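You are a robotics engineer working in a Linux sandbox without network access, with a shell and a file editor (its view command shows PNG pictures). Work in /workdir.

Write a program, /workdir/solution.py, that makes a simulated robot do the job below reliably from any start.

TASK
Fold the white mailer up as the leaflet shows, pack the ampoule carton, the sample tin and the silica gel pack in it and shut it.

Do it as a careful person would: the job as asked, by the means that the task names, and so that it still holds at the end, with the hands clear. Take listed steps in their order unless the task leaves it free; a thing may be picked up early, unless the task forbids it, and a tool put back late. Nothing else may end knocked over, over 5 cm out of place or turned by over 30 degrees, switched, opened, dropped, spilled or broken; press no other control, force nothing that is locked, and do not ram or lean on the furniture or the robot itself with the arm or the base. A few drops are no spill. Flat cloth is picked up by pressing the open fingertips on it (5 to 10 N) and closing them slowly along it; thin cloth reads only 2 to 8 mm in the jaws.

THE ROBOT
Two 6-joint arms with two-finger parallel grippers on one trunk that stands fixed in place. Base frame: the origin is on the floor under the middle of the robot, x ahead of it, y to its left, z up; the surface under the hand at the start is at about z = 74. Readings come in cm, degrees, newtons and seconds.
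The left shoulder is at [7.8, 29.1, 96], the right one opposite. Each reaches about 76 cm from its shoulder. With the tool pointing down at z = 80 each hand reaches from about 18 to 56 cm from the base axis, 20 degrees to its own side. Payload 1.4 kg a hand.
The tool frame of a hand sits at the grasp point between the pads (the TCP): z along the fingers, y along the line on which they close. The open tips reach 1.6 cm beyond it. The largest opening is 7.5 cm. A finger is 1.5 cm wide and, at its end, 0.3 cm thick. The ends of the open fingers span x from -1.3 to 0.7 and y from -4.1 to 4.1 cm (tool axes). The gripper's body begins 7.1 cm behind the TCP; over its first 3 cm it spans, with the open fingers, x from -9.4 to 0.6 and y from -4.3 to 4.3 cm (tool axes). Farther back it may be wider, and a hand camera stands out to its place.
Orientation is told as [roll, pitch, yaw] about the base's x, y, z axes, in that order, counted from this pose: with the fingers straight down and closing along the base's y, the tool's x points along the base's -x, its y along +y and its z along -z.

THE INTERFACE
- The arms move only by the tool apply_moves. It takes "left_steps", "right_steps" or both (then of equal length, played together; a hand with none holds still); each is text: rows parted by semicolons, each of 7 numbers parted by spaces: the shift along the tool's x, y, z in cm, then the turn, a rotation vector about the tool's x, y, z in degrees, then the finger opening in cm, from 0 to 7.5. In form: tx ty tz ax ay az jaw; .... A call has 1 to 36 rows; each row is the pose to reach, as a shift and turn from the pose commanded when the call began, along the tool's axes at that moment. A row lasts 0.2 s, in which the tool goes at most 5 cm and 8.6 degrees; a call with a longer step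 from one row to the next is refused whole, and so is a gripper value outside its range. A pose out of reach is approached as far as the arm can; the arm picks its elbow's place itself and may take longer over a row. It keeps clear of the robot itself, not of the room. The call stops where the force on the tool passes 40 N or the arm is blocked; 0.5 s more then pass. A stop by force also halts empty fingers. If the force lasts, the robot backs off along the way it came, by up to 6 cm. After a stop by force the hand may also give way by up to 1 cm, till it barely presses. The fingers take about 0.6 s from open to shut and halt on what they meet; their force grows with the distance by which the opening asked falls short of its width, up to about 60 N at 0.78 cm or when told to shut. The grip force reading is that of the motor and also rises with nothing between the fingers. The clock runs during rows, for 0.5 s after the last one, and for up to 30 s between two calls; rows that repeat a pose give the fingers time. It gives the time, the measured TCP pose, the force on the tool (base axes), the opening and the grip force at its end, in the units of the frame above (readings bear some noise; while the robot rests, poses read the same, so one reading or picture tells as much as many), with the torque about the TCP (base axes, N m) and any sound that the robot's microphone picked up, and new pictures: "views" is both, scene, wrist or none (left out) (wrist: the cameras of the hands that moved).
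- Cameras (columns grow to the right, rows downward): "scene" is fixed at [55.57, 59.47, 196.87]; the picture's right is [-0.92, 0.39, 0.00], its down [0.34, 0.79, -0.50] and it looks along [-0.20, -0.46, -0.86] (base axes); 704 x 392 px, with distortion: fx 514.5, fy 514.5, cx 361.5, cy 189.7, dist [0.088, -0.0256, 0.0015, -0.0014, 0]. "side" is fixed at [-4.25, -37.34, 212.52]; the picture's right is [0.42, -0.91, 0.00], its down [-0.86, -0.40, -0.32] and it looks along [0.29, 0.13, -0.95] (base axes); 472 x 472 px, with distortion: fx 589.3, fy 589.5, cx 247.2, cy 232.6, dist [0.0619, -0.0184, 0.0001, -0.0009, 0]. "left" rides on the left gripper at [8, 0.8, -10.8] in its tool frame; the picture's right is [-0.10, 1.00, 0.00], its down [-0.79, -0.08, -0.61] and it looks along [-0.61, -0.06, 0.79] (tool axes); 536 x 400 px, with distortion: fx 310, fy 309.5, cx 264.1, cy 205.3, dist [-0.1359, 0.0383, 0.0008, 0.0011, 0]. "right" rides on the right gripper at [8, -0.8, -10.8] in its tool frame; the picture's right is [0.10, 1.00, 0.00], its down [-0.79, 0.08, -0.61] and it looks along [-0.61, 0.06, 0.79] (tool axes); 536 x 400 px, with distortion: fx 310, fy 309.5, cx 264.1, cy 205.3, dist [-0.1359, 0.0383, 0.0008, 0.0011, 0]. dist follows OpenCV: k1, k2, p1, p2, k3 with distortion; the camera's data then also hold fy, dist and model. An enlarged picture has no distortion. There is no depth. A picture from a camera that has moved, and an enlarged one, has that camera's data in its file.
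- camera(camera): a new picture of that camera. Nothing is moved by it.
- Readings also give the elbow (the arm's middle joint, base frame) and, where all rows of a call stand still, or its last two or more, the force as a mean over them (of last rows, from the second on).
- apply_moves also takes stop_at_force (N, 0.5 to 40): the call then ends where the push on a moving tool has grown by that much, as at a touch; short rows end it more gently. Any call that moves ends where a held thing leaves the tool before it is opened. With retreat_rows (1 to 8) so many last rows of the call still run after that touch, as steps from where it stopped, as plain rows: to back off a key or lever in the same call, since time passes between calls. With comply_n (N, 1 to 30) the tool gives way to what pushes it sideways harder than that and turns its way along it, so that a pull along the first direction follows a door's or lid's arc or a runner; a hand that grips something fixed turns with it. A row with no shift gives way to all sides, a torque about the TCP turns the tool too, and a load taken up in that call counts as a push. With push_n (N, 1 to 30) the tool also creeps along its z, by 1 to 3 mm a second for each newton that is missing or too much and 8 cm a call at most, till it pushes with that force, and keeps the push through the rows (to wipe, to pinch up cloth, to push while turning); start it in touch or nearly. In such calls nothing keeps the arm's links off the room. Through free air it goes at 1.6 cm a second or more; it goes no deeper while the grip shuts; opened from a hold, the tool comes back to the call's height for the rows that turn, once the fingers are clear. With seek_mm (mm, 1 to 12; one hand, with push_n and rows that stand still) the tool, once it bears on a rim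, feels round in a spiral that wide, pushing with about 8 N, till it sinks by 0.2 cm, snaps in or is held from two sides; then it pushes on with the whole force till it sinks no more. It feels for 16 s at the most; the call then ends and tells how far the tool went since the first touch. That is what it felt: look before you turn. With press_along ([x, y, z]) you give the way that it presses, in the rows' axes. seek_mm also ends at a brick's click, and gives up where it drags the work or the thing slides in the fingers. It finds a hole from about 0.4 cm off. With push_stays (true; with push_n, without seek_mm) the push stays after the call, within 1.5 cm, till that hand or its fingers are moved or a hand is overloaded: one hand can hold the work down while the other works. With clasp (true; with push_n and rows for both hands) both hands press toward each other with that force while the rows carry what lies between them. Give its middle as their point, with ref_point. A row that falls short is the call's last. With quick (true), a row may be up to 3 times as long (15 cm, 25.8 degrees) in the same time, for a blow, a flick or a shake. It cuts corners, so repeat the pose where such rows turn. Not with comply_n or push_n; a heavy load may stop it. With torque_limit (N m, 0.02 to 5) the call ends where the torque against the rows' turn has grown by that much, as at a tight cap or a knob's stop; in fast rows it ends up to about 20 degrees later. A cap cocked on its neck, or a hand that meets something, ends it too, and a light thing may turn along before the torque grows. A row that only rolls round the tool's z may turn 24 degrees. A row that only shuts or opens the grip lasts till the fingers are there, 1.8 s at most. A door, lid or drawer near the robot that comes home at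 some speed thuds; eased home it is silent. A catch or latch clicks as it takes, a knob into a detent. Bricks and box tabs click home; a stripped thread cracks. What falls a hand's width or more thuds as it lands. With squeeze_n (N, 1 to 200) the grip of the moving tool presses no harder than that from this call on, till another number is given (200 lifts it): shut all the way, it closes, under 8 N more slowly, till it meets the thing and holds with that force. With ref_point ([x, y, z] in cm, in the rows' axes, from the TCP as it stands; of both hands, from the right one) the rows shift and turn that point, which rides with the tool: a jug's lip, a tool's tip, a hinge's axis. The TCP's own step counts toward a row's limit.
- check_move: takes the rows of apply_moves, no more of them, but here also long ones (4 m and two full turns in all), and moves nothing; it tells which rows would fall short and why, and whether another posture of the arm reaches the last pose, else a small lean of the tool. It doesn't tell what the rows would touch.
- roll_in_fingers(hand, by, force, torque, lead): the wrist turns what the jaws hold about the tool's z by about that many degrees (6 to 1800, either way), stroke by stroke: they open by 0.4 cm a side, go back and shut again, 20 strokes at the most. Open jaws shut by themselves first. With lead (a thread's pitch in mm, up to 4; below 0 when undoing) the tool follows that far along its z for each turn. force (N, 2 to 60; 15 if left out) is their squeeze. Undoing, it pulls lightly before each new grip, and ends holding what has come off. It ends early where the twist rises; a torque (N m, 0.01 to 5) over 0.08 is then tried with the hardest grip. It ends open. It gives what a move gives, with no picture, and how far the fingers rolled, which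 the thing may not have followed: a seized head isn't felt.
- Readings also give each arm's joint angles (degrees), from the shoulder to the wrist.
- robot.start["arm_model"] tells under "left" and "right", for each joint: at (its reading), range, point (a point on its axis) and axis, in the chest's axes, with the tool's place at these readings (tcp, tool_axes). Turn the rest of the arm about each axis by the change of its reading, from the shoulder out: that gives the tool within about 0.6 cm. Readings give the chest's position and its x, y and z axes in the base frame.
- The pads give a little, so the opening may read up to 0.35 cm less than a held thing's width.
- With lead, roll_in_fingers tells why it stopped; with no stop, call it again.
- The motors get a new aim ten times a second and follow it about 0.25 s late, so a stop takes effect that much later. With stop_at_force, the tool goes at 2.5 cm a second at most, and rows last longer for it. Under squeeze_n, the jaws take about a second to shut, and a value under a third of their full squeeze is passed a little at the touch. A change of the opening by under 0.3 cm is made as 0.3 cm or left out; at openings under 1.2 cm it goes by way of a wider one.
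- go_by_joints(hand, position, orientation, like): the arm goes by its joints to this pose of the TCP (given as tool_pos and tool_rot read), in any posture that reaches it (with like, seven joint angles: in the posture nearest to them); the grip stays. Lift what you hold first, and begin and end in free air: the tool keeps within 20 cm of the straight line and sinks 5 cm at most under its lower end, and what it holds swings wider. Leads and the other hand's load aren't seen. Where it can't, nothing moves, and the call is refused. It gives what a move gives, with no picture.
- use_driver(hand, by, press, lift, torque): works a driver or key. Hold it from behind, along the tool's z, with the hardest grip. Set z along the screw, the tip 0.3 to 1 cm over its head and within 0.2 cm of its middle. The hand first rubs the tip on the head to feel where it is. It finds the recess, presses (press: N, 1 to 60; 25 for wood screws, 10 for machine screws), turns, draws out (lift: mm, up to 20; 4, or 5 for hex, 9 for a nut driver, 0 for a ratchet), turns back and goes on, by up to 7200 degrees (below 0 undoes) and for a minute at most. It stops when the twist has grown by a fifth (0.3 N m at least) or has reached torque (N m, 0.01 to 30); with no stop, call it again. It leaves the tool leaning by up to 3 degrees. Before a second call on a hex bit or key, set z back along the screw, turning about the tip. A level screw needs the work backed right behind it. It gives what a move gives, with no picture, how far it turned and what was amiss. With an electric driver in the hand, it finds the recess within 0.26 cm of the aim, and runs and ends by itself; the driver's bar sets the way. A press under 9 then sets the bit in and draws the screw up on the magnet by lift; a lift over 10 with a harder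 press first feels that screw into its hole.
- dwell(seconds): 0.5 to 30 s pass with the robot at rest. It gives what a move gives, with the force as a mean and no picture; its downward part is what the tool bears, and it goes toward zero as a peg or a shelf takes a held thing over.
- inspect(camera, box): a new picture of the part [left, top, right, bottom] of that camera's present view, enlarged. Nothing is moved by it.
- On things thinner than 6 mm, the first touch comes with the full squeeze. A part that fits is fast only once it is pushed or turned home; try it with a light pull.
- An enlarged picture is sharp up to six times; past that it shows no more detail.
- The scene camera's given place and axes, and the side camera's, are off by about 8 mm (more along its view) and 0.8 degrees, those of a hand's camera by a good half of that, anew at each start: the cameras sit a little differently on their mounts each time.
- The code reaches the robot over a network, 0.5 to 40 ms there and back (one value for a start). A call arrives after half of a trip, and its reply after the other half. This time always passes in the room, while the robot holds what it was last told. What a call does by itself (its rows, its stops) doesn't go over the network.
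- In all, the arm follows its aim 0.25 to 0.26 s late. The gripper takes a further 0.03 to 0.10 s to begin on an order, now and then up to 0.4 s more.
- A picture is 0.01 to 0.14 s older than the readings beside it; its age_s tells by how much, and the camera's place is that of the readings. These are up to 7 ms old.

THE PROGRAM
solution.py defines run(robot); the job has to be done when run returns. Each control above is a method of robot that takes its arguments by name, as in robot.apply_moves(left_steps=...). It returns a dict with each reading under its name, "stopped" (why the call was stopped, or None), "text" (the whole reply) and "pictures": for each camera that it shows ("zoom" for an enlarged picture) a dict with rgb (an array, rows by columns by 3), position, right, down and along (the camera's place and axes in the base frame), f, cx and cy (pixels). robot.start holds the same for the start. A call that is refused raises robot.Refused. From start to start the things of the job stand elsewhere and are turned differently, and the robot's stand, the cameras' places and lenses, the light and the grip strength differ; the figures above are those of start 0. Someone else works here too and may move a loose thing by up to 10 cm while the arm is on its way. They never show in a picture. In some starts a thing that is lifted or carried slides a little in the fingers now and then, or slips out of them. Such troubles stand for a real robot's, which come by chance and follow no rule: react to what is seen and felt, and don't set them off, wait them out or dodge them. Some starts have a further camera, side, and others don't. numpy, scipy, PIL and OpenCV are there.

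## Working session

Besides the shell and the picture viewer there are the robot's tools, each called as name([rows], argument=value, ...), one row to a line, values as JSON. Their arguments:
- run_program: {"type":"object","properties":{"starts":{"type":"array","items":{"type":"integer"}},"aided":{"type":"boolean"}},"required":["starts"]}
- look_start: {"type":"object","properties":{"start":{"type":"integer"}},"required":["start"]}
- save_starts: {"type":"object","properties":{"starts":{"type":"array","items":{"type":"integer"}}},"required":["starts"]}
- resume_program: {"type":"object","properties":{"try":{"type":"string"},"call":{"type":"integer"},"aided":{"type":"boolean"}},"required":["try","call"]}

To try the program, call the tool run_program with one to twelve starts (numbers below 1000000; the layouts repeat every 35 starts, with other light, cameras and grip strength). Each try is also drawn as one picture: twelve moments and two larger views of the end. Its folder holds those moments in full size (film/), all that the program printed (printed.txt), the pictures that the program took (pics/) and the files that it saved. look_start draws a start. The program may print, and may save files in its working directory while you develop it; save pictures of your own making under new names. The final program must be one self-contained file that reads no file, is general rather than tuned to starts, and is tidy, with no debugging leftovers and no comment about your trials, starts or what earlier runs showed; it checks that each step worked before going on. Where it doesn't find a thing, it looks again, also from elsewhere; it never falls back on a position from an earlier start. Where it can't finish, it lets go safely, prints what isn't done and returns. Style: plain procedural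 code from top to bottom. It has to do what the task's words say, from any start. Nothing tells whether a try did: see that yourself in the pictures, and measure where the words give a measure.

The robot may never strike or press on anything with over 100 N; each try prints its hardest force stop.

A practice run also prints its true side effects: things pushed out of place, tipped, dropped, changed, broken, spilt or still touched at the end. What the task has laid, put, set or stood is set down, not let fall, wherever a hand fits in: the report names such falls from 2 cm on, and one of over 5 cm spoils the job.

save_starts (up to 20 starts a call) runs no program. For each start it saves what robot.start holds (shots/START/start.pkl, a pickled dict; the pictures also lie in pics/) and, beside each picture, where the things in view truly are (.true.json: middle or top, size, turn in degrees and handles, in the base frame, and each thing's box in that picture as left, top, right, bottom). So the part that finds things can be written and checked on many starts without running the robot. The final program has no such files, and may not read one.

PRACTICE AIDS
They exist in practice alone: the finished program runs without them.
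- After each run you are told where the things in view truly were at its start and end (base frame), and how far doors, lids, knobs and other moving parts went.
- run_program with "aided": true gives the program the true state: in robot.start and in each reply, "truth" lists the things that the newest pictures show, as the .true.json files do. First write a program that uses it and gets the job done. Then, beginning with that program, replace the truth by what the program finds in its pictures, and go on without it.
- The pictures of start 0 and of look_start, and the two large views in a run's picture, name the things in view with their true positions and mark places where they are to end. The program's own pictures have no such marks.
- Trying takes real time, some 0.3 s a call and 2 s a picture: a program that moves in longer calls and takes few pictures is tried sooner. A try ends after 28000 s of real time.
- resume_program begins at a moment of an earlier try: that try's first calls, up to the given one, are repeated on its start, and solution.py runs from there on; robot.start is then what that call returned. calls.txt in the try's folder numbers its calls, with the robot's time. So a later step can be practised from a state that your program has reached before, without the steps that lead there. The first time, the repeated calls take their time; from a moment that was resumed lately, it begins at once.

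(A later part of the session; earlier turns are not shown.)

```bash
cd /workdir && cat src/head.py src/model.py src/arm.py src/touch.py exp/common.py
```

```text
"""Fold the white mailer, pack the carton, the tin and the gel pack in it and shut it.

Lengths are in cm and angles in degrees unless a name says otherwise."""
import cv2
import numpy as np
from scipy.ndimage import map_coordinates
from scipy.optimize import least_squares
from scipy.spatial.transform import Rotation

HANDS = ("left", "right")
S = {}


class Trouble(Exception):
    """A step did not work and cannot be made good."""


def turn(axis, degrees):
    """The rotation about a unit axis."""
    x, y, z = axis
    k = np.array([[0, -z, y], [z, 0, -x], [-y, x, 0.0]])
    a = np.radians(degrees)
    return np.eye(3) + np.sin(a) * k + (1 - np.cos(a)) * (k @ k)


def from_vector(degrees):
    size = np.linalg.norm(degrees)
    return turn(np.asarray(degrees) / size, size) if size > 1e-12 else np.eye(3)


def to_vector(rot):
    return np.degrees(Rotation.from_matrix(rot).as_rotvec())


def unit(v):
    v = np.asarray(v, float)
    return v / np.linalg.norm(v, axis=-1, keepdims=True)


def wrap(degrees):
    return (degrees + 180) % 360 - 180


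def cross(a, b):
    return a[..., [1, 2, 0]] * b[..., [2, 0, 1]] - a[..., [2, 0, 1]] * b[..., [1, 2, 0]]


X, Y, Z = np.eye(3)
# ---------------------------------------------------------------- the mailer's shape
TABLE = 74.0
CARD = 0.25


def mirrored(outline):
    return [(-x, y) for x, y in outline]


def flipped(outline):
    return [(x, -y) for x, y in outline]


def make_panels():
    """Name -> (parent, point on the crease, crease direction, outline), all as on the flat blank.

    x runs to the mailer's right and y toward its lid. A positive angle folds a panel up."""
    ear = [(9.0, 6.15), (14.2, 6.25), (14.55, 6.65), (14.55, 10.6), (12.05, 12.0), (9.0, 12.25)]
    wall = [(9.32, -6.05), (15.83, -6.05), (15.83, 6.05), (9.32, 6.05)]
    top = [(15.83, -5.7), (16.5, -5.7), (16.5, 5.7), (15.83, 5.7)]
    inner = [(16.5, -5.68), (22.92, -5.37), (22.92, 5.37), (16.5, 5.68)]
    wing = [(8.21, 12.65), (9.8, 13.1), (11.2, 14.1), (12.6, 15.7), (13.88, 17.7), (13.88, 21.45), (8.21, 23.4)]
    tuck = [(7.83, 23.84), (7.83, 27.8), (7.25, 29.1), (5.9, 29.7)]
    notch = [(1.0, -12.42), (0.7, -11.7), (0.0, -11.42), (-0.7, -11.7), (-1.0, -12.42)]
    panels = {
        "base": (None, (0, -5.9), (1, 0), [(-9.32, -5.9), (9.32, -5.9), (9.32, 5.9), (-9.32, 5.9)]),
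        "front": ("base", (0, -5.9), (-1, 0), [(-9.0, -12.42), (-9.0, -5.9), (9.0, -5.9), (9.0, -12.42)] + notch),
        "back": ("base", (0, 5.9), (1, 0), [(-9.0, 5.9), (9.0, 5.9), (9.0, 12.4), (-9.0, 12.4)]),
        "lid": ("back", (0, 12.4), (1, 0), [(-8.21, 12.4), (8.21, 12.4), (8.21, 23.84), (-8.21, 23.84)]),
        "tuck": ("lid", (0, 23.84), (1, 0), tuck + mirrored(tuck)[::-1]),
    }
    for name, s in (("R", 1), ("L", -1)):
        side = list if s > 0 else mirrored
        panels["front ear " + name] = ("front", (9.0 * s, 0), (0, -s), side(flipped(ear)))
        panels["back ear " + name] = ("back", (9.0 * s, 0), (0, -s), side(ear))
        panels["wall " + name] = ("base", (9.32 * s, 0), (0, -s), side(wall))
        panels["top " + name] = ("wall " + name, (15.83 * s, 0), (0, -s), side(top))
        panels["inner " + name] = ("top " + name, (16.5 * s, 0), (0, -s), side(inner))
        panels["wing " + name] = ("lid", (8.21 * s, 0), (0, -s), side(wing))
    return panels


PANELS = make_panels()


def panel_frames(angles):
    """Name -> (rotation, shift) that take a panel from the flat blank to its place when the creases have these angles."""
    frames = {}
    for name, (parent, point, direction, _) in PANELS.items():
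        rot, shift = frames.get(parent, (np.eye(3), np.zeros(3)))
        bend, point = turn((*direction, 0), angles.get(name, 0)), np.array([*point, CARD / 2])
        frames[name] = (rot @ bend, shift + rot @ (point - bend @ point))
    return frames


def on_panel(name, angles, x, y, off=0.0):
    """Where a point of a panel is in the mailer's frame; off leads from the card's middle to its inner face."""
    rot, shift = panel_frames(angles)[name]
    return rot @ (x, y, CARD / 2 + off) + shift
# ---------------------------------------------------------------- the arms
JOINTS = [0, 1, 3, 4, 5, 6]
DOWN = np.diag([-1.0, 1.0, -1.0])
TIP = np.array([-0.12, 0.0, 1.6])
STIFFNESS = np.array([260, 330, 320, 22, 17, 10.0])  # of the joints, N m per radian
# What is unknown about an arm: joint zeros, sag, base shift, base tilt, camera shift, camera tilt.
ERROR_MEAN = np.r_[np.zeros(6), 0, 0.03, 0.04, 0.55, 0.15, 0, np.zeros(12)]
ERROR_SPREAD = np.r_[0.4, 0.4, 0.4, 2.5, 2.5, 2.5, 0.001, 0.05, 0.08, 0.15, 0.2, 0.001,
                     1.2, 1.2, 0.8, 0.3, 0.4, 0.1, 0.45, 0.45, 0.45, 0.45, 0.45, 0.45]


def from_rpy(rpy):
    return turn(Z, rpy[2]) @ turn(Y, rpy[1]) @ turn(X, rpy[0]) @ DOWN


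def to_rpy(rot):
    return Rotation.from_matrix(rot @ DOWN).as_euler("xyz", degrees=True)


def set_up(robot):
    start = robot.start
    chest, axes = np.array(start["chest position"]), np.array(start["chest axes"]).T
    S.update(robot=robot, reply=start, arm={}, error={}, aim={}, jaw={}, meant={})
    for hand in HANDS:
        m = start["arm_model"][hand]
        S["arm"][hand] = dict(
            at=np.array(m["at"])[JOINTS], limits=np.array(m["range"])[JOINTS],
            points=np.array(m["point"])[JOINTS] @ axes.T + chest, axes=unit(np.array(m["axis"])[JOINTS] @ axes.T),
            tcp=axes @ m["tcp"] + chest, rot=Rotation.from_matrix(axes @ np.array(m["tool_axes"]).T).as_matrix())
        S["error"][hand] = ERROR_MEAN.copy()
        S["aim"][hand] = read_pose(hand)
        S["jaw"][hand] = start[hand + "_width"]


def read_pose(hand):
    return np.array(S["reply"][hand + "_tool_pos"]), from_rpy(S["reply"][hand + "_tool_rot"])


def read_joints(hand):
    return np.array(S["reply"][hand + "_joint angles"])[JOINTS]


def chain(hand, q):
    """The TCP's place and axes, and each joint's place and axis, as the motors would read them."""
    arm = S["arm"][hand]
    rot, shift, points, axes = np.eye(3), np.zeros(3), [], []
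    for point, axis, angle in zip(arm["points"], arm["axes"], q - arm["at"]):
        points.append(rot @ point + shift)
        axes.append(rot @ axis)
        rot = rot @ turn(axis, angle)
        shift = points[-1] - rot @ point
    return rot @ arm["tcp"] + shift, rot @ arm["rot"], np.array(points), np.array(axes)


def weight_torques(hand, q):
    p, rot, points, axes = chain(hand, q)
    middles = [(points[1] + points[2]) / 2, (points[2] + points[3]) / 2, points[4], p + rot @ (-4.4, 0, -10)]
    torques = np.zeros(6)
    for middle, mass, last in zip(middles, (1.3, 1.0, 0.7, 0.8), (2, 3, 4, 6)):
        torques[:last] += (axes[:last] * cross(middle - points[:last], -0.098 * mass * Z)).sum(1)
    return torques


def true_chain(hand, q, error=None, torques=None):
    """Like chain, but where the arm truly is."""
    error = S["error"][hand] if error is None else error
    torques = weight_torques(hand, q) if torques is None else torques
    p, rot, points, axes = chain(hand, q + error[:6] + error[6:12] * torques)
    foot, tilt = S["arm"][hand]["points"][0], from_vector(error[15:18])
    shift = foot + error[12:15] - tilt @ foot
    return tilt @ p + shift, tilt @ rot, points @ tilt.T + shift, axes @ tilt.T


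def solve(hand, tip, rot, q, rounds=30):
    """The joint readings that truly bring the fingertips to a pose, and by how much they miss it.

    Near the end of the reach the attitude gives way before the place does."""
    low, high = (S["arm"][hand]["limits"] + (2, -2)).T
    low[2] = 12
    for weight in (20, 4):
        for _ in range(rounds):
            p, now, points, axes = true_chain(hand, q)
            p = p + now @ TIP
            miss = np.r_[tip - p, np.radians(weight * to_vector(rot @ now.T))]
            if np.linalg.norm(miss) < 0.01:
                return q, 0.0
            jac = np.vstack([cross(axes, p - points).T, weight * axes.T])
            for _ in range(2):
                step = np.degrees(np.linalg.solve(jac.T @ jac + (0.5 + miss @ miss) * np.eye(6), jac.T @ miss))
                jac[:, ((q <= low) & (step < 0)) | ((q >= high) & (step > 0))] = 0
            q = np.clip(q + step * min(1, 25 / max(np.abs(step).max(), 1e-9)), low, high)
    return q, np.linalg.norm(miss)


def tip_pose(hand):
    """Where the middle between the fingertips truly is, and the tool's axes."""
    q = read_joints(hand)
    p, rot = true_chain(hand, q)[:2]
    p = p + read_pose(hand)[0] - chain(hand, q)[0]
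    return p + rot @ TIP, rot


def aimed_pose(hand):
    """The true pose that the arm was last told to take, and the joint readings that go with it."""
    p, rot = S["aim"][hand]
    q = read_joints(hand)
    for _ in range(4):
        now, now_rot, points, axes = chain(hand, q)
        jac = np.vstack([cross(axes, now - points).T, 20 * axes.T])
        miss = np.r_[p - now, np.radians(20 * to_vector(rot @ now_rot.T))]
        q = q + np.degrees(np.linalg.solve(jac.T @ jac + 0.5 * np.eye(6), jac.T @ miss))
    p, rot = true_chain(hand, q)[:2]
    return p + rot @ TIP, rot, q


def send(rows, **options):
    """Play rows of (TCP place, axes, opening) as the motors read them, for one hand or both."""
    count = len(next(iter(rows.values())))
    for hand in rows:
        S["meant"].pop(hand, None)
    for first in range(0, count, 36):
        steps = {}
        for hand, poses in rows.items():
            p0, rot0 = S["aim"][hand]
            steps[hand + "_steps"] = ";".join(
                " ".join("%.3f" % v for v in (*(rot0.T @ (p - p0)), *to_vector(rot0.T @ rot), np.clip(jaw, 0, 7.5)))
                for p, rot, jaw in poses[first:first + 36])
        S["reply"] = S["robot"].apply_moves(**steps, **options)
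        short = [hand for hand in rows if hand + " hand out of reach" in S["reply"]["text"]]
        for hand, poses in rows.items():
            p, rot, S["jaw"][hand] = poses[first:first + 36][-1]
            S["aim"][hand] = read_pose(hand) if S["reply"]["stopped"] or hand in short else (p, rot)
        if S["reply"]["stopped"]:
            S["aim"], S["meant"] = {hand: read_pose(hand) for hand in HANDS}, {}
        if S["reply"]["stopped"] or short:
            print("!!", S["reply"]["stopped"], [l for l in S["reply"]["text"].split("\n") if "out of reach" in l])
            if S.get("strict") and "stop_at_force" not in options:
                raise Trouble("stopped")
            return False
    return True


def move(paths, step=2.5, **options):
    """Take the fingertips through true poses (tip, axes, opening[, push in N]), at most step cm in a row.

    paths holds one list of poses for each hand that moves; the lists are played together.
    A push is made by aiming the soft joints beyond the pose."""
    paths = {hand: [(np.asarray(pose[0], float), *pose[1:], np.zeros(3))[:4] for pose in path] for hand, path in paths.items()}
    last = {hand: meant_pose(hand) for hand in paths}
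    joints = {hand: aimed_pose(hand)[2] for hand in paths}
    rows = {hand: [] for hand in paths}
    for i in range(max(map(len, paths.values()))):
        goals = {hand: path[min(i, len(path) - 1)] for hand, path in paths.items()}
        turns = {hand: to_vector(goals[hand][1] @ last[hand][1].T) for hand in paths}
        count = max(max(np.linalg.norm(goals[hand][0] - last[hand][0]) / step,
                        np.linalg.norm(goals[hand][3] - last[hand][3]) / 5,
                        np.linalg.norm(turns[hand]) / min(7.0, 3 + 2.5 * step), 1) for hand in paths)
        count = int(np.ceil(count - 1e-6))
        for hand in paths:
            (p0, rot0, jaw0, push0), (p1, _, jaw1, push1) = last[hand], goals[hand]
            for t in np.arange(1, count + 1) / count:
                tip = p0 + t * (p1 - p0)
                q, miss = solve(hand, tip, from_vector(t * turns[hand]) @ rot0, joints[hand])
                if miss > 1.0:
                    raise Trouble("the %s hand cannot reach %s" % (hand, np.round(p1, 1)))
                joints[hand] = q
                points, axes = chain(hand, q)[2:]
                give = np.degrees(cross(axes, (tip - points) / 100) @ (push0 + t * (push1 - push0)) / STIFFNESS)
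                rows[hand].append((*chain(hand, q + give)[:2], jaw0 + t * (jaw1 - jaw0)))
        last = goals
    done = send(rows, **options)
    if done:
        S["meant"].update(last)
    return done


def meant_pose(hand):
    """The last pose of the last path, or else the pose that the arm aims at."""
    return S["meant"].get(hand) or (*aimed_pose(hand)[:2], S["jaw"][hand], np.zeros(3))


def swing(hand, tip, rot, jaw=None, **options):
    """Go through free air by turning all joints evenly."""
    q0 = aimed_pose(hand)[2]
    for roll in (q0[5], 90, -90):
        q1, miss = solve(hand, np.asarray(tip, float), rot, np.r_[q0[:5], roll])
        if miss < 0.05:
            break
    if miss > 1.0:
        raise Trouble("the %s hand cannot reach %s" % (hand, np.round(tip, 1)))
    jaw = S["jaw"][hand] if jaw is None else jaw
    for count in range(2, 200):
        poses = [S["aim"][hand]] + [chain(hand, q0 + t * (q1 - q0))[:2] for t in np.arange(1, count + 1) / count]
        if all(np.linalg.norm(b[0] - a[0]) < 4.5 and np.linalg.norm(to_vector(b[1] @ a[1].T)) < 8
               for a, b in zip(poses, poses[1:])):
            break
    return send({hand: [(p, r, jaw) for p, r in poses[1:]]}, **options)
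# ---------------------------------------------------------------- touching the mailer
def W(x, y, z):
    """A point of the mailer's frame in the base frame."""
    origin, axes = box_frame()
    return origin + axes @ np.array([x, y, z], float)


def V(x, y, z):
    """A direction of the mailer's frame in the base frame."""
    return box_frame()[1] @ np.array([x, y, z], float)


def B(p):
    """A point of the base frame in the mailer's frame."""
    origin, axes = box_frame()
    return (p - origin) @ axes


def att(heading, lean=0, bank=0, side=1):
    """Tool axes relative to the mailer; side = -1 gives the mirror image.

    The hand's broad side points along heading, it leans away from that side and banks to the right of it."""
    if side < 0:
        heading, bank = 180 - heading, -bank
    return turn(Z, S["box"][2] + heading) @ turn(X, bank) @ turn(Y, -lean) @ DOWN


def keyed(knots, attitudes, side=1):
    """An attitude that changes smoothly with an angle."""
    return lambda t: att(*[np.interp(t, knots, column) for column in zip(*attitudes)], side)


def normal(name, angles):
    return box_frame()[1] @ panel_frames(angles)[name][0][:, 2]


def tip_corners(rot, jaw):
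    return np.array([[x, s * (jaw / 2 + y), 0] for x in (-0.67, 0.67) for s in (1, -1) for y in (0, 0.3)]) @ rot.T


def contact(name, angles, x, y, rot, jaw=0, face=-1, finger=0):
    """Where the hand must be for a fingertip to touch this point of a panel's outer (-1) or inner (1) face."""
    n = normal(name, angles) * face
    corners, off = tip_corners(rot, jaw), 0
    if finger:
        off = -rot[:, 1] * finger * jaw / 2
        corners = corners[(corners @ rot[:, 1]) * finger > 0] + off
    return W(*on_panel(name, angles, x, y, face * CARD / 2)) + off - n * (corners @ n).min()


def against(name, angles, x, y, rot, jaw=0, face=-1):
    """Like contact, but the panel's edge may also rest on the side of a finger."""
    back = np.arange(0, 6.8, 0.15)[:, None]
    wide = 0.67 - np.linspace(0, 1, 6) * (1.35 + 0.9 * back)
    thick = jaw / 2 + np.interp(back, [0, 2.5, 6.7], [0.3, 0.8, 2.7]) + 0 * wide
    skin = np.vstack([np.c_[wide.ravel(), s * thick.ravel(), -(back + 0 * wide).ravel()] for s in (1, -1)])
    axes = box_frame()[1] @ panel_frames(angles)[name][0]
    local = skin @ rot.T @ axes + [x, y, 0]
    outline = np.array(PANELS[name][3], np.float32)
    over = np.array([cv2.pointPolygonTest(outline, (float(a), float(b)), False) >= 0 for a, b in local[:, :2]])
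    return W(*on_panel(name, angles, x, y, face * CARD / 2)) - face * axes[:, 2] * (face * local[over, 2]).min()


def force(hand):
    return np.array(S["reply"][hand + "_contact_force"])


def hold(hand, x, y, rot, newtons=20, jaw=0, above=4):
    """Come down on the card and pin it to the table."""
    p = W(x, y, CARD + 0.03) - Z * tip_corners(rot, jaw)[:, 2].min() * (jaw > 0)
    move({hand: [(p + above * Z, rot, jaw), (p + 1.2 * Z, rot, jaw)]}, step=2)
    push = -5 * Z
    move({hand: [(p, rot, jaw), (p, rot, jaw, push)]}, step=0.3)
    for wanted in (0.65 * newtons, newtons):
        push = push - (wanted * Z - force(hand)) * (0.6, 0.6, 1)
        move({hand: [(p, rot, jaw, push)]}, step=0.3)


def let_up(hand, height=4):
    p, rot, jaw, _ = meant_pose(hand)
    clear = p - 0.8 * rot[:, 2]
    move({hand: [(p, rot, jaw), (clear, rot, jaw), (clear + height * Z, rot, jaw)]}, step=1.5)
import pickle, time
np.set_printoptions(precision=2, suppress=True, linewidth=160)
def truth(reply=None):
    return {t['name'].replace('white mailer ',''):t for t in (reply or S['reply']).get('truth',[])}
def true_box(T):
    m=T['white mailer'];c=np.array(m['centre']);a0=m['yaw'];es=[0];ws=[20]
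    for k,t in T.items():
        if 'outer wall' in k:
            d=np.array(t['pivot'])-c; sg=1 if 'right' in k else -1
            es.append(wrap(np.degrees(np.arctan2(sg*d[1],sg*d[0]))-a0));ws.append(d@d)
    return np.r_[c[:2],a0+np.average(es,weights=ws)]
def report(tag,cam=None):
    r=S['robot'].camera(camera=cam) if cam else S['reply']
    T=truth(r); m=T.get('white mailer',{})
    print('#',tag,'t',S['reply']['time'],m.get('centre'),m.get('yaw'),m.get('tilt'),{k:round(t['now']) for k,t in T.items() if abs(t.get('now',0))>0.6})
    return T
def extra():
    for l in S['reply']['text'].split('\n'):
        if not l.startswith(('left_','right_','time','chest','head','left joints','right joints')): print('   >>',l)
def save_state(name):
    pickle.dump({k:v for k,v in S.items() if k not in('robot','sightings','reply')},open(name+'.pkl','wb'))
def quick_calibration():
    S['box']=true_box(truth());S['lays']=[S['box'].copy()];S['sightings']=[]
    c=np.r_[S['box'][:2],TABLE]
    for hand,s in (('left',1),('right',-1)):
        other=HANDS[s>0]
        swing(other,[26,-s*28,92],from_rpy([0,0,0]))
        for k,(roll,pitch,yaw,z) in enumerate([(0,0,-30,88),(20,-10,-70,82),(-20,-30,-40,80),(-10,15,-80,84),(10,10,10,81),(15,-25,20,84)]):
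            R=from_rpy([s*roll,pitch,s*yaw]);d=R@np.array([-.35,0,.93]);cam=R@np.array([8,0,-12.4])
            p=c-cam-d*(74-z-cam[2])/d[2];p[2]=z;p[0]=max(p[0],26)
            try: swing(hand,p,R,7.5,views='wrist')
            except Trouble as e: print(e);continue
            sh=shot_of(hand,S['reply']['pictures'][hand]);sh['tips']=fingertips_in(sh)
            ok=sight_blank(sh,[40,40,30,20,20,12,8,5,3,3,3])
            if ok:S['sightings'].append(sh)
            else: print('not sighted',hand,k)
    swing('right',[26,-28,92],from_rpy([0,0,0]))
    sh=look('scene')
    if sight_blank(sh,[12,12,8,5,3,3]):S['sightings'].append(sh)
    b=S['box'].copy();calibrate()
    print('true',b,'fit',S['box'],np.array([s['misfit'] for s in S['sightings']]),[s.get('tips') is not None for s in S['sightings']])
    for k,v in S['error'].items():print(k,v)
def angs(*names):
    T=truth(); m=T.get('white mailer',{})
    return [T[n]['now'] if n in T else None for n in names],m.get('centre'),m.get('yaw'),m.get('tilt')
def resync(hand):
    p,r=read_pose(hand);S['reply']=S['robot'].go_by_joints(hand=hand,position=[float(v) for v in p],orientation=[float(v) for v in to_rpy(r)]);S['aim'][hand]=(p,r);S['meant'].pop(hand,None)
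def rebox(cam='side'):
    T=truth(S['robot'].camera(camera=cam));S['box']=true_box(T)+S.get('boxoff',0);return S['box']
def drag(goal,N=5,span=10.5):
    b=S['box'];da=wrap(goal[2]-b[2]);c0=np.r_[b[:2],TABLE+.28];c1=np.r_[goal[:2],TABLE+.28]
    R={h:from_rpy([0,-12,-s*20]) for h,s in(('left',1),('right',-1))}
    def at(t,dz): return {h:(c0+t*(c1-c0)+turn(Z,da*(t-.5))@Y*s*span+dz*Z,R[h],0) for h,s in(('left',1),('right',-1))}
    def go(L,**k): return move({h:[p[h] for p in L] for h in HANDS},**k)
    go([at(0,8),at(0,.8)]);go([at(0,-.1)],step=.3)
    p0={h:tip_pose(h)[0] for h in HANDS}
    go([at(t,-.1) for t in np.r_[0,0,np.linspace(0,1,7),1,1]],step=.7,push_n=N,press_along=[float(v) for v in S['aim']['left'][1].T@-Z])
    p1={h:tip_pose(h)[0] for h in HANDS};F=[S['reply'][h+'_contact_force'] for h in HANDS]
    go([at(1,4)])
    for h in HANDS:resync(h)
    ang=lambda p:np.degrees(np.arctan2(*(p['left']-p['right'])[1::-1]))
    b=b.copy();rebox()
    print('drag want',goal-b,'got',S['box']-b,'tips',(p1['left']+p1['right']-p0['left']-p0['right'])[:2]/2,ang(p1)-ang(p0),F)
def zoom(tag,c=(0,2,4),r=20,cams=('scene','side')):
    ims=[]
    for cam in cams:
        key='cam_'+cam
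        if key not in S: S[key]=look(cam)
        sh=S[key];P=W(*c);u=project(sh,P)[0];k=r*sh['f'][0]/np.linalg.norm(P-sh['pose'][0])
        h,w=sh['rgb'].shape[:2]
        rep=S['robot'].inspect(camera=cam,box=[int(max(0,u[0]-k)),int(max(0,u[1]-k)),int(min(w,u[0]+k)),int(min(h,u[1]+k))])
        im=rep['pictures']['zoom']['rgb'];ims.append(cv2.resize(im,(int(500*im.shape[1]/im.shape[0]),500),interpolation=cv2.INTER_AREA))
    cv2.imwrite('z_%s.png'%tag,np.hstack(ims)[...,::-1])
def see_box(hand):
    from scipy.optimize import least_squares
    sh=look(hand)
    if not sight_blank(sh,[30,20,12,8,5,3,3]): print('no sight');return
    u,ins=project(sh,OUTLINE,sh['sighted']);P=OUTLINE[ins]
    f=lambda b:(project(sh,P@box_frame(b)[1].T+box_frame(b)[0])[0]-u[ins]).ravel()
    r=least_squares(f,S['box']);print('seen',hand,r.x,'rms',np.sqrt(np.mean(r.fun**2)));return r.x
def show(tag,*names):
    a=angs(*names);print('  ',tag,*[x for h in HANDS for x in(h[0],B(tip_pose(h)[0]).round(1),(np.array(S['reply'][h+'_contact_force'])@box_frame()[1]).round().astype(int))],*['-' if v is None else round(v) for v in a[0]],'|',*(a[1] or [])[:2],a[2],a[3] or '')
def guarded(f):
    def run(robot):
        restore(robot);S['strict']=True
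        try: f()
        except Trouble as e:
            import traceback;print([(x.name,x.lineno) for x in traceback.extract_tb(e.__traceback__)],e);show('end');report('end','side');zoom('end',(0,0,4),22)
    return run
def mark(name): save_state(name);print('saved',name,'t',S['reply']['time'])
def peek(hand,tag,c,r):
    sh=look(hand);P=W(*c);u=project(sh,P)[0];k=r*sh['f'][0]/np.linalg.norm(P-sh['pose'][0]);h,w=sh['rgb'].shape[:2]
    rep=S['robot'].inspect(camera=hand,box=[int(max(0,u[0]-k)),int(max(0,u[1]-k)),int(min(w,u[0]+k)),int(min(h,u[1]+k))])
    cv2.imwrite('z_%s.png'%tag,rep['pictures']['zoom']['rgb'][...,::-1])
```

```bash
cd /workdir && cat tools/plan.py tools/dry.py tools/shape.py tools/env.py tmp/d3.py; ls exp tmp; cat build.py
```

```text
exec(open('/workdir/tools/env.py').read());exec(open('/workdir/tools/shape.py').read())
from scipy.optimize import minimize
load('/workdir/runs/024_start5/s1.pkl');S['error']={h:ERROR_MEAN.copy() for h in HANDS};S['box']=np.array([38.5,0,-90.])
def _pts(poly,g=.8):
    P=np.array(poly,float);o=[]
    for a,b in zip(P,np.roll(P,-1,0)):
        n=max(1,int(np.linalg.norm(b-a)/.5));o+=list(a+np.outer(np.arange(n)/n,b-a))
    for x in np.arange(P[:,0].min()+.4,P[:,0].max(),g):
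        for y in np.arange(P[:,1].min()+.4,P[:,1].max(),g):
            if cv2.pointPolygonTest(P.astype('f4'),(x,y),False)>0:o.append([x,y])
    return np.c_[np.array(o),np.full(len(o),CARD/2)]
PP={n:_pts(p[3]) for n,p in PANELS.items()}
def cloud(angles,skip=()):
    o,a=box_frame();F=panel_frames(angles);ns=[n for n in PP if n not in skip]
    return np.vstack([(PP[n]@F[n][0].T+F[n][1])@a.T+o for n in ns]),np.concatenate([[n]*len(PP[n]) for n in ns])
_H={}
def hulls(jaw):
    jaw=round(jaw,1)
    if jaw not in _H:
        P=hand_pieces(jaw);P['wrist']=boxpts((-8.4,-.4),(-4,4),(-15,-27))
        _H[jaw]={n:(v-TIP,np.unique(ConvexHull(v-TIP).equations.round(4),axis=0)) for n,v in P.items()}
    return _H[jaw]
def verts(tip,R,jaw): return np.vstack([v for v,_ in hulls(jaw).values()])@R.T+tip
def handcloud(tip,R,jaw):
    o=[]
    for v,_ in hulls(jaw).values():
        i,j=np.triu_indices(len(v),1);k=slice(None,None,1+len(i)//60);o+=[v,(v[i[k]]+v[j[k]])/2]
    return np.vstack(o)@R.T+tip
Q={};STAND=52
def ik(hand,tip,R):
    q,m=solve(hand,tip,R,Q.get(hand,S['arm'][hand]['at']).copy(),25)
    if m<.05:Q[hand]=q
    L=S['arm'][hand]['limits'];return q,m,np.minimum(q-L[:,0],L[:,1]-q).min()
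def score(hand,tip,R,jaw,cl,other=None,slope=.22,cap=1.5,doik=True):
    """worst slack in cm and what causes it"""
    pts,names=cl;loc=(pts-tip)@R;near=np.abs(loc+[0,0,12]).max(1)<17;loc=loc[near];nm=names[near];out=[(3,'free')]
    d=np.minimum(np.linalg.norm(loc-[0,jaw/2,0],axis=1),np.linalg.norm(loc+[0,jaw/2,0],axis=1))
    keep=d>2;loc,nm,d=loc[keep],nm[keep],d[keep];need=np.minimum(slope*(d-1.5),cap)
    if len(loc):
        for n,(v,E) in hulls(jaw).items():
            s=((loc@E[:,:3].T+E[:,3]).max(1)-.12-need)*cap/np.maximum(need,.5);i=s.argmin();out.append((s[i],n+':'+nm[i]))
    Vv=verts(tip,R,jaw);far=np.linalg.norm(Vv-tip,axis=1)>7
    out.append(((Vv[far,2]-TABLE-1.5).min(),'table'));low=Vv[:,2]<93
    if low.any():out.append((Vv[low,0].min()-17,'shelf'))
    Hc=handcloud(tip,R,jaw);Hc=Hc[(Hc[:,2]<104)];out.append((np.maximum(Hc[:,1]+7,STAND+.25*(Hc[:,2]-74)-Hc[:,0]).min(),'stand'))
    if other is not None:
        lo=(handcloud(*other)-tip)@R
        out.append((min((lo@E[:,:3].T+E[:,3]).max(1).min() for v,E in hulls(jaw).values())-2,'other'))
        out.append((np.linalg.norm(tip+R@[-4.8,0,-17]-other[0]-other[1]@[-4.8,0,-17])-17.5,'wrists'))
    if doik:
        q,m,mg=ik(hand,tip,R);out.append(((mg-10)/6-3*m,'ik'))
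    return min(out)
def search(hand,frames,starts,n=1,show=2,**k):
    """frames: (tip or f(R)->tip, jaw, cloud, other); attitudes: n keyframes, linear between"""
    T=np.linspace(0,n-1,len(frames));res=[]
    def atts(v):
        v=v.reshape(n,3);return [[np.interp(t,range(n),v[:,i]) for i in range(3)] for t in T]
    def ev(v):
        return [score(hand,f[0](att(*a)) if callable(f[0]) else f[0],att(*a),*f[1:],**k) for f,a in zip(frames,atts(v))]
    def cost(v):
        s=np.array([e[0] for e in ev(v)]);return np.log(np.exp(-3*np.minimum(s,1.5)).sum())/3+.002*np.abs(np.diff(v.reshape(n,3),axis=0)).sum()
    for s in starts:
        v=np.array(s,float).ravel();v=np.tile(v,n) if len(v)==3 else v
        r=minimize(cost,v,method='Nelder-Mead',options=dict(initial_simplex=np.vstack([v,v+14*np.eye(len(v))]),maxfev=90*n,xatol=1,fatol=.02));res.append((r.fun,r.x))
    for f,v in sorted(res,key=lambda r:r[0])[:show]:print('%.2f'%f,v.reshape(n,3).round().tolist(),' '.join('%.1f(%s)'%e for e in ev(v)))
def check(hand,frames,A,**k):
    print(' '.join('%.1f(%s)'%score(hand,f[0],att(*a),*f[1:],**k) for f,a in zip(frames,A)))
def jam(hand,p,R,n):
    q,m,mg=ik(hand,p,R);pts,ax=chain(hand,q)[2:];J=cross(ax,(p-pts)/100).T;C=J@np.diag(1/STIFFNESS)@J.T*100;K=np.linalg.inv(C)
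    return 'Kzx/Kxx %.2f  Kxx %.1f  Czx/Cxx %.2f Cxx %.2f ik %.1f %.0f'%(-Z@K@n/(n@K@n),n@K@n,Z@C@n/(n@C@n),n@C@n,m,mg)
def wrist(p,R): return p+R@[-4.8,0,-17]
def wrist_caps(hand,q):
    """capsules (a,b,r) of the wrist motor, wrist link and forearm"""
    tp,tr,pts,ax=true_chain(hand,q);c=tp+tr@[-4.4,0,-16.63];o=unit(pts[4]-c)
    return {'j5':(c+2*o,c+7.3*o,3.3),'j4':(c+5*o,pts[3],3.6),'fore':(pts[3],pts[2],4.2)}
def capdist(P,a,b,r):
    t=np.clip((P-a)@(b-a)/((b-a)@(b-a)),0,1);return np.linalg.norm(P-a-t[:,None]*(b-a),axis=1)-r
_score=score
def score(hand,tip,R,jaw,cl,other=None,**k):
    out=[_score(hand,tip,R,jaw,cl,other,**k)];q=ik(hand,tip,R)[0]
    for n,c in wrist_caps(hand,q).items():
        d=capdist(cl[0],*c);out.append((d.min()-1.5,n+':'+cl[1][d.argmin()]))
    return min(out)
def dists(hand,tip,R,jaw,cl):
    loc=(cl[0]-tip)@R;o={}
    for n,(v,E) in hulls(jaw).items():
        if n!='wrist':o[n]=(loc@E[:,:3].T+E[:,3]).max(1)
    for n,c in wrist_caps(hand,ik(hand,tip,R)[0]).items():o[n]=capdist(cl[0],*c)
    return o
def cma(cost,x0,sig,n=600,lam=16,seed=0):
    rng=np.random.default_rng(seed);m=np.array(x0,float);d=len(m);C=np.diag(np.array(sig,float)**2);mu=lam//3
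    w=np.log(mu+.5)-np.log(np.arange(1,mu+1));w/=w.sum();best=(cost(m),m.copy())
    for g in range(n//lam):
        Xs=rng.multivariate_normal(m,C,lam);f=np.array([cost(x) for x in Xs]);o=f.argsort()
        if f[o[0]]<best[0]:best=(f[o[0]],Xs[o[0]].copy())
        Dv=Xs[o[:mu]]-m;m=m+w@Dv;C=.85*C+.15*(Dv.T*w)@Dv
    f=cost(m);return min(best,(f,m),key=lambda b:b[0])
def softmin(s): return np.log(np.exp(-3*np.minimum(s,1.5)).sum())/3
exec(open('/workdir/tools/plan.py').read())
D={'ang':{},'skip':(),'pose':{},'n':0}
def state(ang,skip=()): D['ang']=dict(ang);D['skip']=skip;D['cl']=cloud(ang,skip=('base',)+tuple(skip))
def put(hand,p,R,j=0): D['pose'][hand]=(p,R,j,np.zeros(3))
def meant_pose(hand): return D['pose'][hand]
def tip_pose(hand): return D['pose'][hand][:2]
def force(hand): return np.array([0,0,18.])
def move(paths,step=2.5,**k):
    import inspect
    for hand,path in paths.items():
        worst=[];other=D['pose'].get(HANDS[hand=='left'])
        for pose in path:
            pose=(np.asarray(pose[0],float),*pose[1:],np.zeros(3))[:4];last=D['pose'].get(hand,pose)
            v=to_vector(pose[1]@last[1].T);n=int(max(np.linalg.norm(pose[0]-last[0])/1.2,np.linalg.norm(v)/8,0))+1;w=[]
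            for t in np.arange(1,n+1)/n:
                w.append(score(hand,last[0]+t*(pose[0]-last[0]),from_vector(t*v)@last[1],last[2]+t*(pose[2]-last[2]),D['cl'],other and other[:3]))
            worst.append(min(w));D['pose'][hand]=pose
        f=inspect.stack()[1]
        bad=[(i,w) for i,w in enumerate(worst) if w[0]<D.get('thr',.3)]
        if bad:print(f.function,f.lineno,hand[0],'/%d'%len(worst),' '.join('%d:%.1f(%s)'%(i,*w) for i,w in bad))
def swing(hand,p,R,jaw=0,**k): put(hand,p,R,jaw or 0)
def show(*a,**k):pass
report=zoom=rebox=extra=mark=show
S['reply']={'left_width':0,'right_width':0}
# hand and arm shape as convex pieces (tool frame, origin at TCP), distances by point sampling / GJK-like
from scipy.spatial import ConvexHull
def boxpts(x,y,z): return np.array([[a,b,c] for a in x for b in y for c in z],float)
def hand_pieces(jaw):
    out={}
    for s in(1,-1):
        j=jaw/2
        sec=lambda d,x0,t:boxpts((x0,.55),(s*j,s*(j+t)),(1.6-d,))
        out['f%d'%s]=np.vstack([sec(0,-.8,.3),sec(2.5,-3.05,.8)])
        out['g%d'%s]=np.vstack([sec(2.5,-3.05,.8),sec(6.7,-6.8,2.7 if jaw<3 else max(.8,2.7-(jaw-3)*.3)),sec(8.7,-7.8,max(.6,3.2-j*.7))])
    out['body']=np.vstack([boxpts((-9.4,.6),(-4.3,4.3),(-7.1,-10.1))])
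    c=np.linspace(0,2*np.pi,10,endpoint=False)
    ring=lambda r,z,x=-4.4:np.c_[x+r*np.cos(c),r*np.sin(c),np.full(10,z)]
    out['motor']=np.vstack([ring(3.5,-10),ring(3.5,-19.5)])
    out['stalk']=boxpts((0,7),(-1,1),(-11,-13))
    out['cam']=boxpts((6.3,10.9),(-2.6,2.6),(-9.5,-14))
    return out
def gjk(A,B):
    """distance between the hulls of two point sets (0 if they overlap)"""
    v=A[0]-B[0];W=[v]
    for _ in range(30):
        w=A[np.argmin(A@v)]-B[np.argmax(B@v)]
        if v@v-v@w<1e-3*np.sqrt(v@v)+1e-9:break
        W=np.array([*W,w]);best=None
        n=len(W)
        for m in range(1<<(n-1),1<<n):
            P=W[[i for i in range(n) if m>>i&1]]
            if len(P)==1:l=np.ones(1)
            else:
                E=P[1:]-P[0];t=np.linalg.solve(E@E.T+1e-12*np.eye(len(E)),-E@P[0]);l=np.r_[1-t.sum(),t]
            if (l>=-1e-9).all():
                u=l@P
                if best is None or u@u<best[0]@best[0]-1e-12:best=(u,P)
        v,W=best
        if v@v<1e-6 or len(W)==4:return 0.
    return np.sqrt(v@v)
import sys,pickle
sys.path.insert(0,'/workdir')
parts=open('/workdir/src/ORDER').read().split()
exec('\n\n'.join(open(f'/workdir/src/{p}.py').read() for p in parts)+'\n'+open('/workdir/exp/common.py').read()+open('/workdir/exp/mech.py').read())
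def load(path='/workdir/runs/010_start5/s1.pkl'):
    S.update(pickle.load(open(path,'rb')))
exec(open('/workdir/tools/dry.py').read())
import sys
S['box']=np.array([float(sys.argv[1]),0,float(sys.argv[2])]);S['reply'].update(left_finger_force=0,right_finger_force=0)
ang={'front':89,'back':89,'lid':-35,'wing L':26,**{k+' '+s:90 for k in('front ear','back ear','wall','top','inner') for s in'LR'}}
put('left',*pinching(-1,89));put('right',W(22,0,12),att(90,10,20))
for l in(-35,16):
    state({**ang,'lid':l},('lid','wing R'));stand_lid()
print('holder',score('left',*pinching(-1,89),cloud({**ang,'lid':16},skip=('front','base'))))
ang['lid']=0
state(ang,('tuck',));crease_tuck();ang['tuck']=47
state(ang,('wing R',));fold_wing(1);ang['wing R']=90
put('right',*pinching(1,89));put('left',W(-22,0,12),att(90,10,-20))
state(ang,('wing L',));fold_wing(-1);ang['wing L']=90
put('right',W(22,0,12),att(90,10,20));state(ang);brace();state(ang,('lid','tuck','wing R','wing L'));shut_lid()
exp:
cal.py
common.py
common_old.py
e1.py
e2.py
e3.py
e4.py
e5.py
e6.py
e7.py
e8.py
f1.py
f2.py
f3.py
g1.py
g2.py
g3.py
g4.py
g5.py
h1.py
h2.py
h3.py
h4.py
h5.py
h6.py
h7.py
h8.py
k1.py
mech.py
mech_078.py

tmp:
a.png
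a.txt
b.png
c.py
d1.py
d2.py
d3.py
e1.py
e2.py
k.py
k2.py
m.png
o.py
o1.txt
o2.py
o2.txt
p1.py
p2.py
r1.py
w1.py
import sys,pickle,base64
# build.py exp/file.py [state.pkl]   or   build.py final
parts=open('src/ORDER').read().split()
txt='\n\n'.join(open(f'src/{p}.py').read() for p in parts)
if sys.argv[1]=='final': txt+='\n\n'+open('src/main.py').read()
else:
    txt+='\n\n'+open('exp/common.py').read()+open('exp/mech.py').read()
    if len(sys.argv)>2:
        txt+='\nSTATE=%r\ndef restore(robot):\n    import base64\n    S.update(pickle.loads(base64.b64decode(STATE)));S.update(robot=robot,reply=robot.start);S.setdefault("meant",{})\n'%base64.b64encode(open(sys.argv[2],'rb').read())
    txt+='\n\n'+open(sys.argv[1]).read()
open('solution.py','w').write(txt)
compile(txt,'solution.py','exec')
```

```bash
cd /workdir && cat src/vision.py src/calib.py; cat exp/h8.py; cat exp/k1.py; ls runs/078_start5; tail -5 runs/078_start5/calls.txt | cut -c1-200
```

```text
# ---------------------------------------------------------------- pictures
def camera_axes(picture):
    return np.column_stack([picture["right"], picture["down"], picture["along"]])


def shot_of(name, picture):
    """A picture together with what is needed to work out later where its camera truly was."""
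    shot = dict(name=name, rgb=picture["rgb"], f=np.array([picture["f"], picture.get("fy", picture["f"])]),
                middle=np.array([picture["cx"], picture["cy"]]), dist=np.array(picture.get("dist", np.zeros(5))),
                given=(np.array(picture["position"]), Rotation.from_matrix(camera_axes(picture)).as_matrix()))
    if name in HANDS:
        shot.update(q=read_joints(name), jaw=S["reply"][name + "_width"])
        shot["torques"] = weight_torques(name, shot["q"])
        p, rot = chain(name, shot["q"])[:2]
        shot["mount"] = (rot.T @ (shot["given"][0] - p), rot.T @ shot["given"][1])
    shot["pose"] = camera_pose(shot)
    return shot


def camera_pose(shot, error=None):
    name = shot["name"]
    if name in HANDS:
        error = S["error"][name] if error is None else error
        p, rot = true_chain(name, shot["q"], error, shot["torques"])[:2]
        return p + rot @ (shot["mount"][0] + error[18:21]), rot @ from_vector(error[21:24]) @ shot["mount"][1]
    error = S["error"].get(name, np.zeros(6)) if error is None else error
    return shot["given"][0] + error[:3], from_vector(error[3:]) @ shot["given"][1]


def look(name, box=None):
    if box is None:
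        return shot_of(name, S["robot"].camera(camera=name)["pictures"][name])
    return shot_of(name, S["robot"].inspect(camera=name, box=[int(v) for v in box])["pictures"]["zoom"])


def project(shot, points, pose=None):
    """Pixels of points, and whether they are in the picture."""
    p, rot = shot["pose"] if pose is None else pose
    local = (points - p) @ rot
    xy = local[..., :2] / np.maximum(local[..., 2:], 1e-3)
    x, y = xy[..., 0], xy[..., 1]
    r = np.minimum(x * x + y * y, 3.0)
    k1, k2, p1, p2, k3 = shot["dist"]
    gain = 1 + r * (k1 + r * (k2 + r * k3))
    pixels = np.stack([x * gain + 2 * p1 * x * y + p2 * (r + 2 * x * x),
                       y * gain + 2 * p2 * x * y + p1 * (r + 2 * y * y)], -1) * shot["f"] + shot["middle"]
    height, width = shot["rgb"].shape[:2]
    inside = ((r < 2.0) & (local[..., 2] > 1) & (pixels[..., 0] > 2) & (pixels[..., 0] < width - 3)
              & (pixels[..., 1] > 2) & (pixels[..., 1] < height - 3))
    return pixels, inside


def nudged(pose, change):
    return pose[0] + change[:3], from_vector(change[3:6]) @ pose[1]


def sample(image, pixels):
    return map_coordinates(image, [pixels[..., 1], pixels[..., 0]], order=1, mode="nearest")


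def fingertips_in(shot):
    """Pixels of the two open fingertips in a hand's own picture, or None where they don't stand out."""
    grey = cv2.GaussianBlur(shot["rgb"].max(2).astype(np.float32), (0, 0), 0.7)
    found = []
    for side in (-1, 1):
        corner = np.array([0.52, side * (shot["jaw"] / 2 + 0.17), 1.6])
        u, v = project(shot, corner, shot["mount"])[0].astype(int)
        patch = cv2.resize(grey[v - 35:v + 50, u - 40:u + 40], None, fx=4, fy=4, interpolation=cv2.INTER_LINEAR)
        dark, light = np.percentile(patch, 4), np.percentile(patch, 55)
        _, labels, stats, _ = cv2.connectedComponentsWithStats((patch < (dark + light) / 2).astype(np.uint8))
        low = np.bincount(labels[-1], minlength=2)[1:]
        if light < 1.8 * dark + 15 or low.max() == 0:
            return None
        rows, columns = np.nonzero(labels == 1 + low.argmax())
        top = rows.min()
        if top < 4 or (rows == top + 24).sum() > 70:
            return None
        found.append([u - 40 + (columns[rows <= top + 10].mean() - 1.5) / 4, v - 35 + (top - 1.0) / 4])
    return np.array(found)
# ---------------------------------------------------------------- the flat blank as a calibration target
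def on_blank(x, y):
    return any(cv2.pointPolygonTest(np.array(panel[3], np.float32), (float(x), float(y)), False) >= 0
               for panel in PANELS.values())


def make_outline():
    """Points on the flat blank's rim and slots, with the direction that leads off the card."""
    points, outward = [], []
    for panel in PANELS.values():
        corners = np.array(panel[3])
        for a, b in zip(corners, np.roll(corners, -1, 0)):
            count = max(1, int(np.linalg.norm(b - a) / 0.5))
            normal = unit([b[1] - a[1], a[0] - b[0]])
            for p in a + np.outer((np.arange(count) + 0.5) / count, b - a):
                by_tab = abs(p[0]) > 22.8 and 1.9 < abs(p[1]) < 4.4
                for n in (normal, -normal):
                    if not (by_tab or on_blank(*(p + 0.1 * n)) or on_blank(*(p + 0.8 * n))):
                        points.append([*p, CARD])
                        outward.append([*n, 0])
    for sx in (1, -1):
        for sy in (1, -1):
            for y in (2.3, 2.8, 3.4, 4.0):
                points += [[8.75 * sx + 0.24 * e, sy * y, CARD] for e in (1, -1)]
                outward += [[-e, 0, 0] for e in (1, -1)]
            points += [[8.75 * sx, sy * y, CARD] for y in (1.9, 4.4)]
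            outward += [[0, sy * e, 0] for e in (1, -1)]
    return np.array(points), np.array(outward, float)


OUTLINE, OUTWARD = make_outline()


def box_frame(place=None):
    """Origin and axes of the mailer that lies at place = (x, y, heading)."""
    x, y, heading = S["box"] if place is None else place
    return np.array([x, y, TABLE]), turn(Z, heading)


def sight_blank(shot, radii):
    """Fit the camera's pose to the flat blank's outline. Adds the pose in the blank's frame to the shot."""
    image = cv2.GaussianBlur(shot["rgb"].astype(np.float32), (0, 0), 0.7)
    origin, axes = box_frame()
    start = (axes.T @ (shot["pose"][0] - origin), axes.T @ shot["pose"][1])
    bright = np.percentile(image[..., 0], 80)
    change = np.zeros(6)
    for radius in radii:
        pose = nudged(start, change)
        pixels, inside = project(shot, OUTLINE, pose)
        along = unit(project(shot, OUTLINE + 0.01 * cross(OUTWARD, Z), pose)[0] - pixels + 1e-9)
        normal = project(shot, OUTLINE + 0.01 * OUTWARD, pose)[0] - pixels + 1e-9
        normal = unit(normal - along * (normal * along).sum(1, keepdims=True) + 1e-12)
        offsets = np.arange(-radius - 2, radius + 2.1, 0.5)
        lines = pixels[:, None] + offsets[None, :, None] * normal[:, None]
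        blue, red = sample(image[..., 2], lines), sample(image[..., 0], lines)
        drop = (blue[:, 2:-6] - blue[:, 6:-2]) * (red[:, 8:] > 0.45 * bright) * (blue[:, :-8] > 0.68 * red[:, :-8])
        offsets = offsets[4:-4]
        best = np.clip((drop * (1 - 0.5 * (offsets / radius) ** 2)).argmax(1), 1, len(offsets) - 2)
        a, b, c = (drop[np.arange(len(best)), best + k] for k in (-1, 0, 1))
        found = offsets[best] + 0.5 * np.clip(0.5 * (a - c) / np.minimum(a - 2 * b + c, -1e-6), -1, 1)
        use = inside & (b > 0.08 * bright)
        if use.sum() < 40:
            return False
        jac = np.column_stack([((project(shot, OUTLINE, nudged(start, change + 1e-3 * e))[0] - pixels) * normal).sum(1)
                               for e in np.eye(6)])[use] / 1e-3
        prior = np.diag(1 / np.array([1, 1, 1, 3.5, 3.5, 3.5]) ** 2) * (radius / 6) ** 2 * (9 if radius > 10 else 1)
        step = np.zeros(6)
        for _ in range(6):
            weight = 1 / (1 + ((found[use] - jac @ step) / (radius / 6)) ** 2)
            step = np.linalg.solve(jac.T @ (jac * weight[:, None]) + prior, jac.T @ (weight * found[use]) - prior @ change)
        change = change + step
    good = np.abs(found[use] - jac @ step) < 1
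    if good.sum() < 50 or good.mean() < 0.7:
        return False
    spread = np.linalg.inv(jac[good].T @ jac[good] / 1.5 ** 2 + 1e-6 * np.eye(6))
    spread += np.diag(np.array([0.05, 0.05, 0.04, 0.1, 0.1, 0.1]) ** 2)
    shot.update(sighted=nudged(start, change), weight=np.linalg.cholesky(np.linalg.inv(spread)).T, lay=len(S["lays"]) - 1)
    return True


def calibrate():
    """Find the arms' and cameras' errors and the places where the blank lay from all sightings of it."""
    shots = S["sightings"]
    names = [*HANDS, "scene"]
    mean = np.r_[ERROR_MEAN, ERROR_MEAN, np.zeros(6)]
    spread = np.r_[ERROR_SPREAD, ERROR_SPREAD, 0.8, 0.8, 1.0, 0.7, 0.7, 0.7]
    parts = dict(zip(names, (slice(0, 24), slice(24, 48), slice(48, 54))))

    def shot_misfit(shot, values):
        error = values[parts[shot["name"]]]
        origin, axes = box_frame(values[54 + 3 * shot["lay"]:57 + 3 * shot["lay"]])
        p, rot = camera_pose(shot, error)
        off = np.r_[axes.T @ (p - origin) - shot["sighted"][0], to_vector(axes.T @ rot @ shot["sighted"][1].T)]
        misfit = shot["weight"] @ off
        if shot.get("tips") is not None:
            mount = (shot["mount"][0] + error[18:21], from_vector(error[21:24]) @ shot["mount"][1])
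            corners = np.array([[0.52, side * (shot["jaw"] / 2 + 0.17), 1.6] for side in (-1, 1)])
            misfit = np.r_[misfit, (project(shot, corners, mount)[0] - shot["tips"]).ravel() / 1.5]
        return misfit

    values = np.r_[S["error"]["left"], S["error"]["right"], S["error"].get("scene", np.zeros(6)), np.ravel(S["lays"])]
    prior = np.diag(np.r_[1 / spread ** 2, np.full(len(values) - 54, 1e-4)])
    centre = np.r_[mean, values[54:]]
    for count in range(6):
        normal, gradient = prior.copy(), prior @ (values - centre)
        for shot in shots:
            misfit = shot_misfit(shot, values)
            used = [*range(54)[parts[shot["name"]]], *range(54 + 3 * shot["lay"], 57 + 3 * shot["lay"])]
            jac = np.zeros((len(misfit), len(values)))
            for i in used:
                jac[:, i] = (shot_misfit(shot, values + 1e-4 * (np.arange(len(values)) == i)) - misfit) / 1e-4
            shot["misfit"] = np.sqrt(np.mean(misfit ** 2))
            weight = 1 / (1 + (shot["misfit"] / 2.5) ** 2) if count > 1 else 1
            normal += weight * jac.T @ jac
            gradient += weight * jac.T @ misfit
        values = values - np.linalg.solve(normal, gradient)
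    S["error"] = {name: values[parts[name]] for name in names}
    S["lays"] = list(values[54:].reshape(-1, 3))
    S["box"] = S["lays"][-1].copy()
@guarded
def run():
    N=('right outer wall','right wall top','right inner wall','right front ear','right back ear','front wall','back wall')
    S['strict']=False;s=1;hand='right';other='left';held=meant_pose(other)
    def say(tag):show('%s w%.2f f%.0f'%(tag,S['reply'][hand+'_width'],S['reply'][hand+'_finger_force']),*N);extra()
    R=att(90,30,0);p=meant_pose(hand)[0]
    for f in(5,10,15):
        move({hand:[(p,R,.8,-f*Z)]*2},step=.3);say('F%d'%f)
    move({hand:[(p,R,3)]*2});say('open')
    p=W(8.95,-.5,2.5)
    for j in(.95,.8,.65):
        move({hand:[(p,R,3),(p,R,2.5)]});move({hand:[(p,R,j)]*2});say('shut');move({hand:[(p-Z,R,j,-10*Z)]*2},step=.3);say('j%.2f'%j);move({hand:[(p-Z,R,3)]*2});say('open')
def ik(h,p,R,q):
    for _ in range(40):
        now,nr,pts,ax=chain(h,q);miss=np.r_[p-now,np.radians(20*to_vector(R@nr.T))]
        if np.linalg.norm(miss)<.02:return q
        J=np.vstack([cross(ax,now-pts).T,20*ax.T]);st=np.degrees(np.linalg.solve(J.T@J+.5*np.eye(6),J.T@miss))
        L=S['arm'][h]['limits'];q=np.clip(q+st*min(1,25/abs(st).max()),L[:,0]+3,L[:,1]-3)
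def run(robot):
    set_up(robot);rng=np.random.default_rng(1);out=[]
    def A(s):
        return turn(Z,-s*rng.uniform(-10,100))@turn(X,s*rng.uniform(-55,25))@turn(Y,-rng.uniform(-10,45))@DOWN
    swing('right',[28,-34,100],from_rpy([0,0,0]))
    for k in range(20):
        while True:
            R=A(1);p=np.array([36,2,88.])
            if ik('left',p,R,read_joints('left')) is not None:break
        jaw=rng.choice([0,7.5])
        try:robot.go_by_joints(hand='left',position=list(p),orientation=list(to_rpy(R)))
        except robot.Refused as e:print(e);continue
        S['reply']=robot.apply_moves(left_steps=';'.join(['0 0 0 0 0 0 %g'%jaw]*4))
        L=(*read_pose('left'),read_joints('left'),jaw);n=0
        while n<25:
            R=A(-1);h='right';body=n>=20
            if body: a=np.array([rng.uniform(30,36),rng.uniform(-45,-20),rng.uniform(75,90)]);b=a+[-18,rng.uniform(-5,15),0]
            else: a=p+[rng.uniform(-10,8),-24,rng.uniform(-8,10)];b=a+26*Y
            ps=np.linspace(a,b,36);q=read_joints(h);qs=[]
            for x in ps:
                q=ik(h,x,R,q)
                if q is None:break
                qs.append(q)
            if len(qs)<24:continue
            ps=ps[:len(qs)];j=rng.choice([0,7.5]);p0,r0=S['aim'][h];n+=1
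            try:t=robot.check_move(right_steps=';'.join(' '.join('%.3f'%v for v in(*(r0.T@(x-p0)),*to_vector(r0.T@R),j)) for x in ps))['text']
            except robot.Refused as e:t='REFUSED '+str(e)
            out.append((L,(ps,R,np.array(qs),j),t))
    pickle.dump((S['arm'],out),open('k1.pkl','wb'))
calls.txt
film
film.png
pics
printed.txt
s12.pkl
s13.pkl
s14.pkl
solution.py
z_done.png
272 467.0 s camera
273 467.1 s camera
274 467.1 s inspect
275 467.1 s camera
276 467.2 s inspect
```

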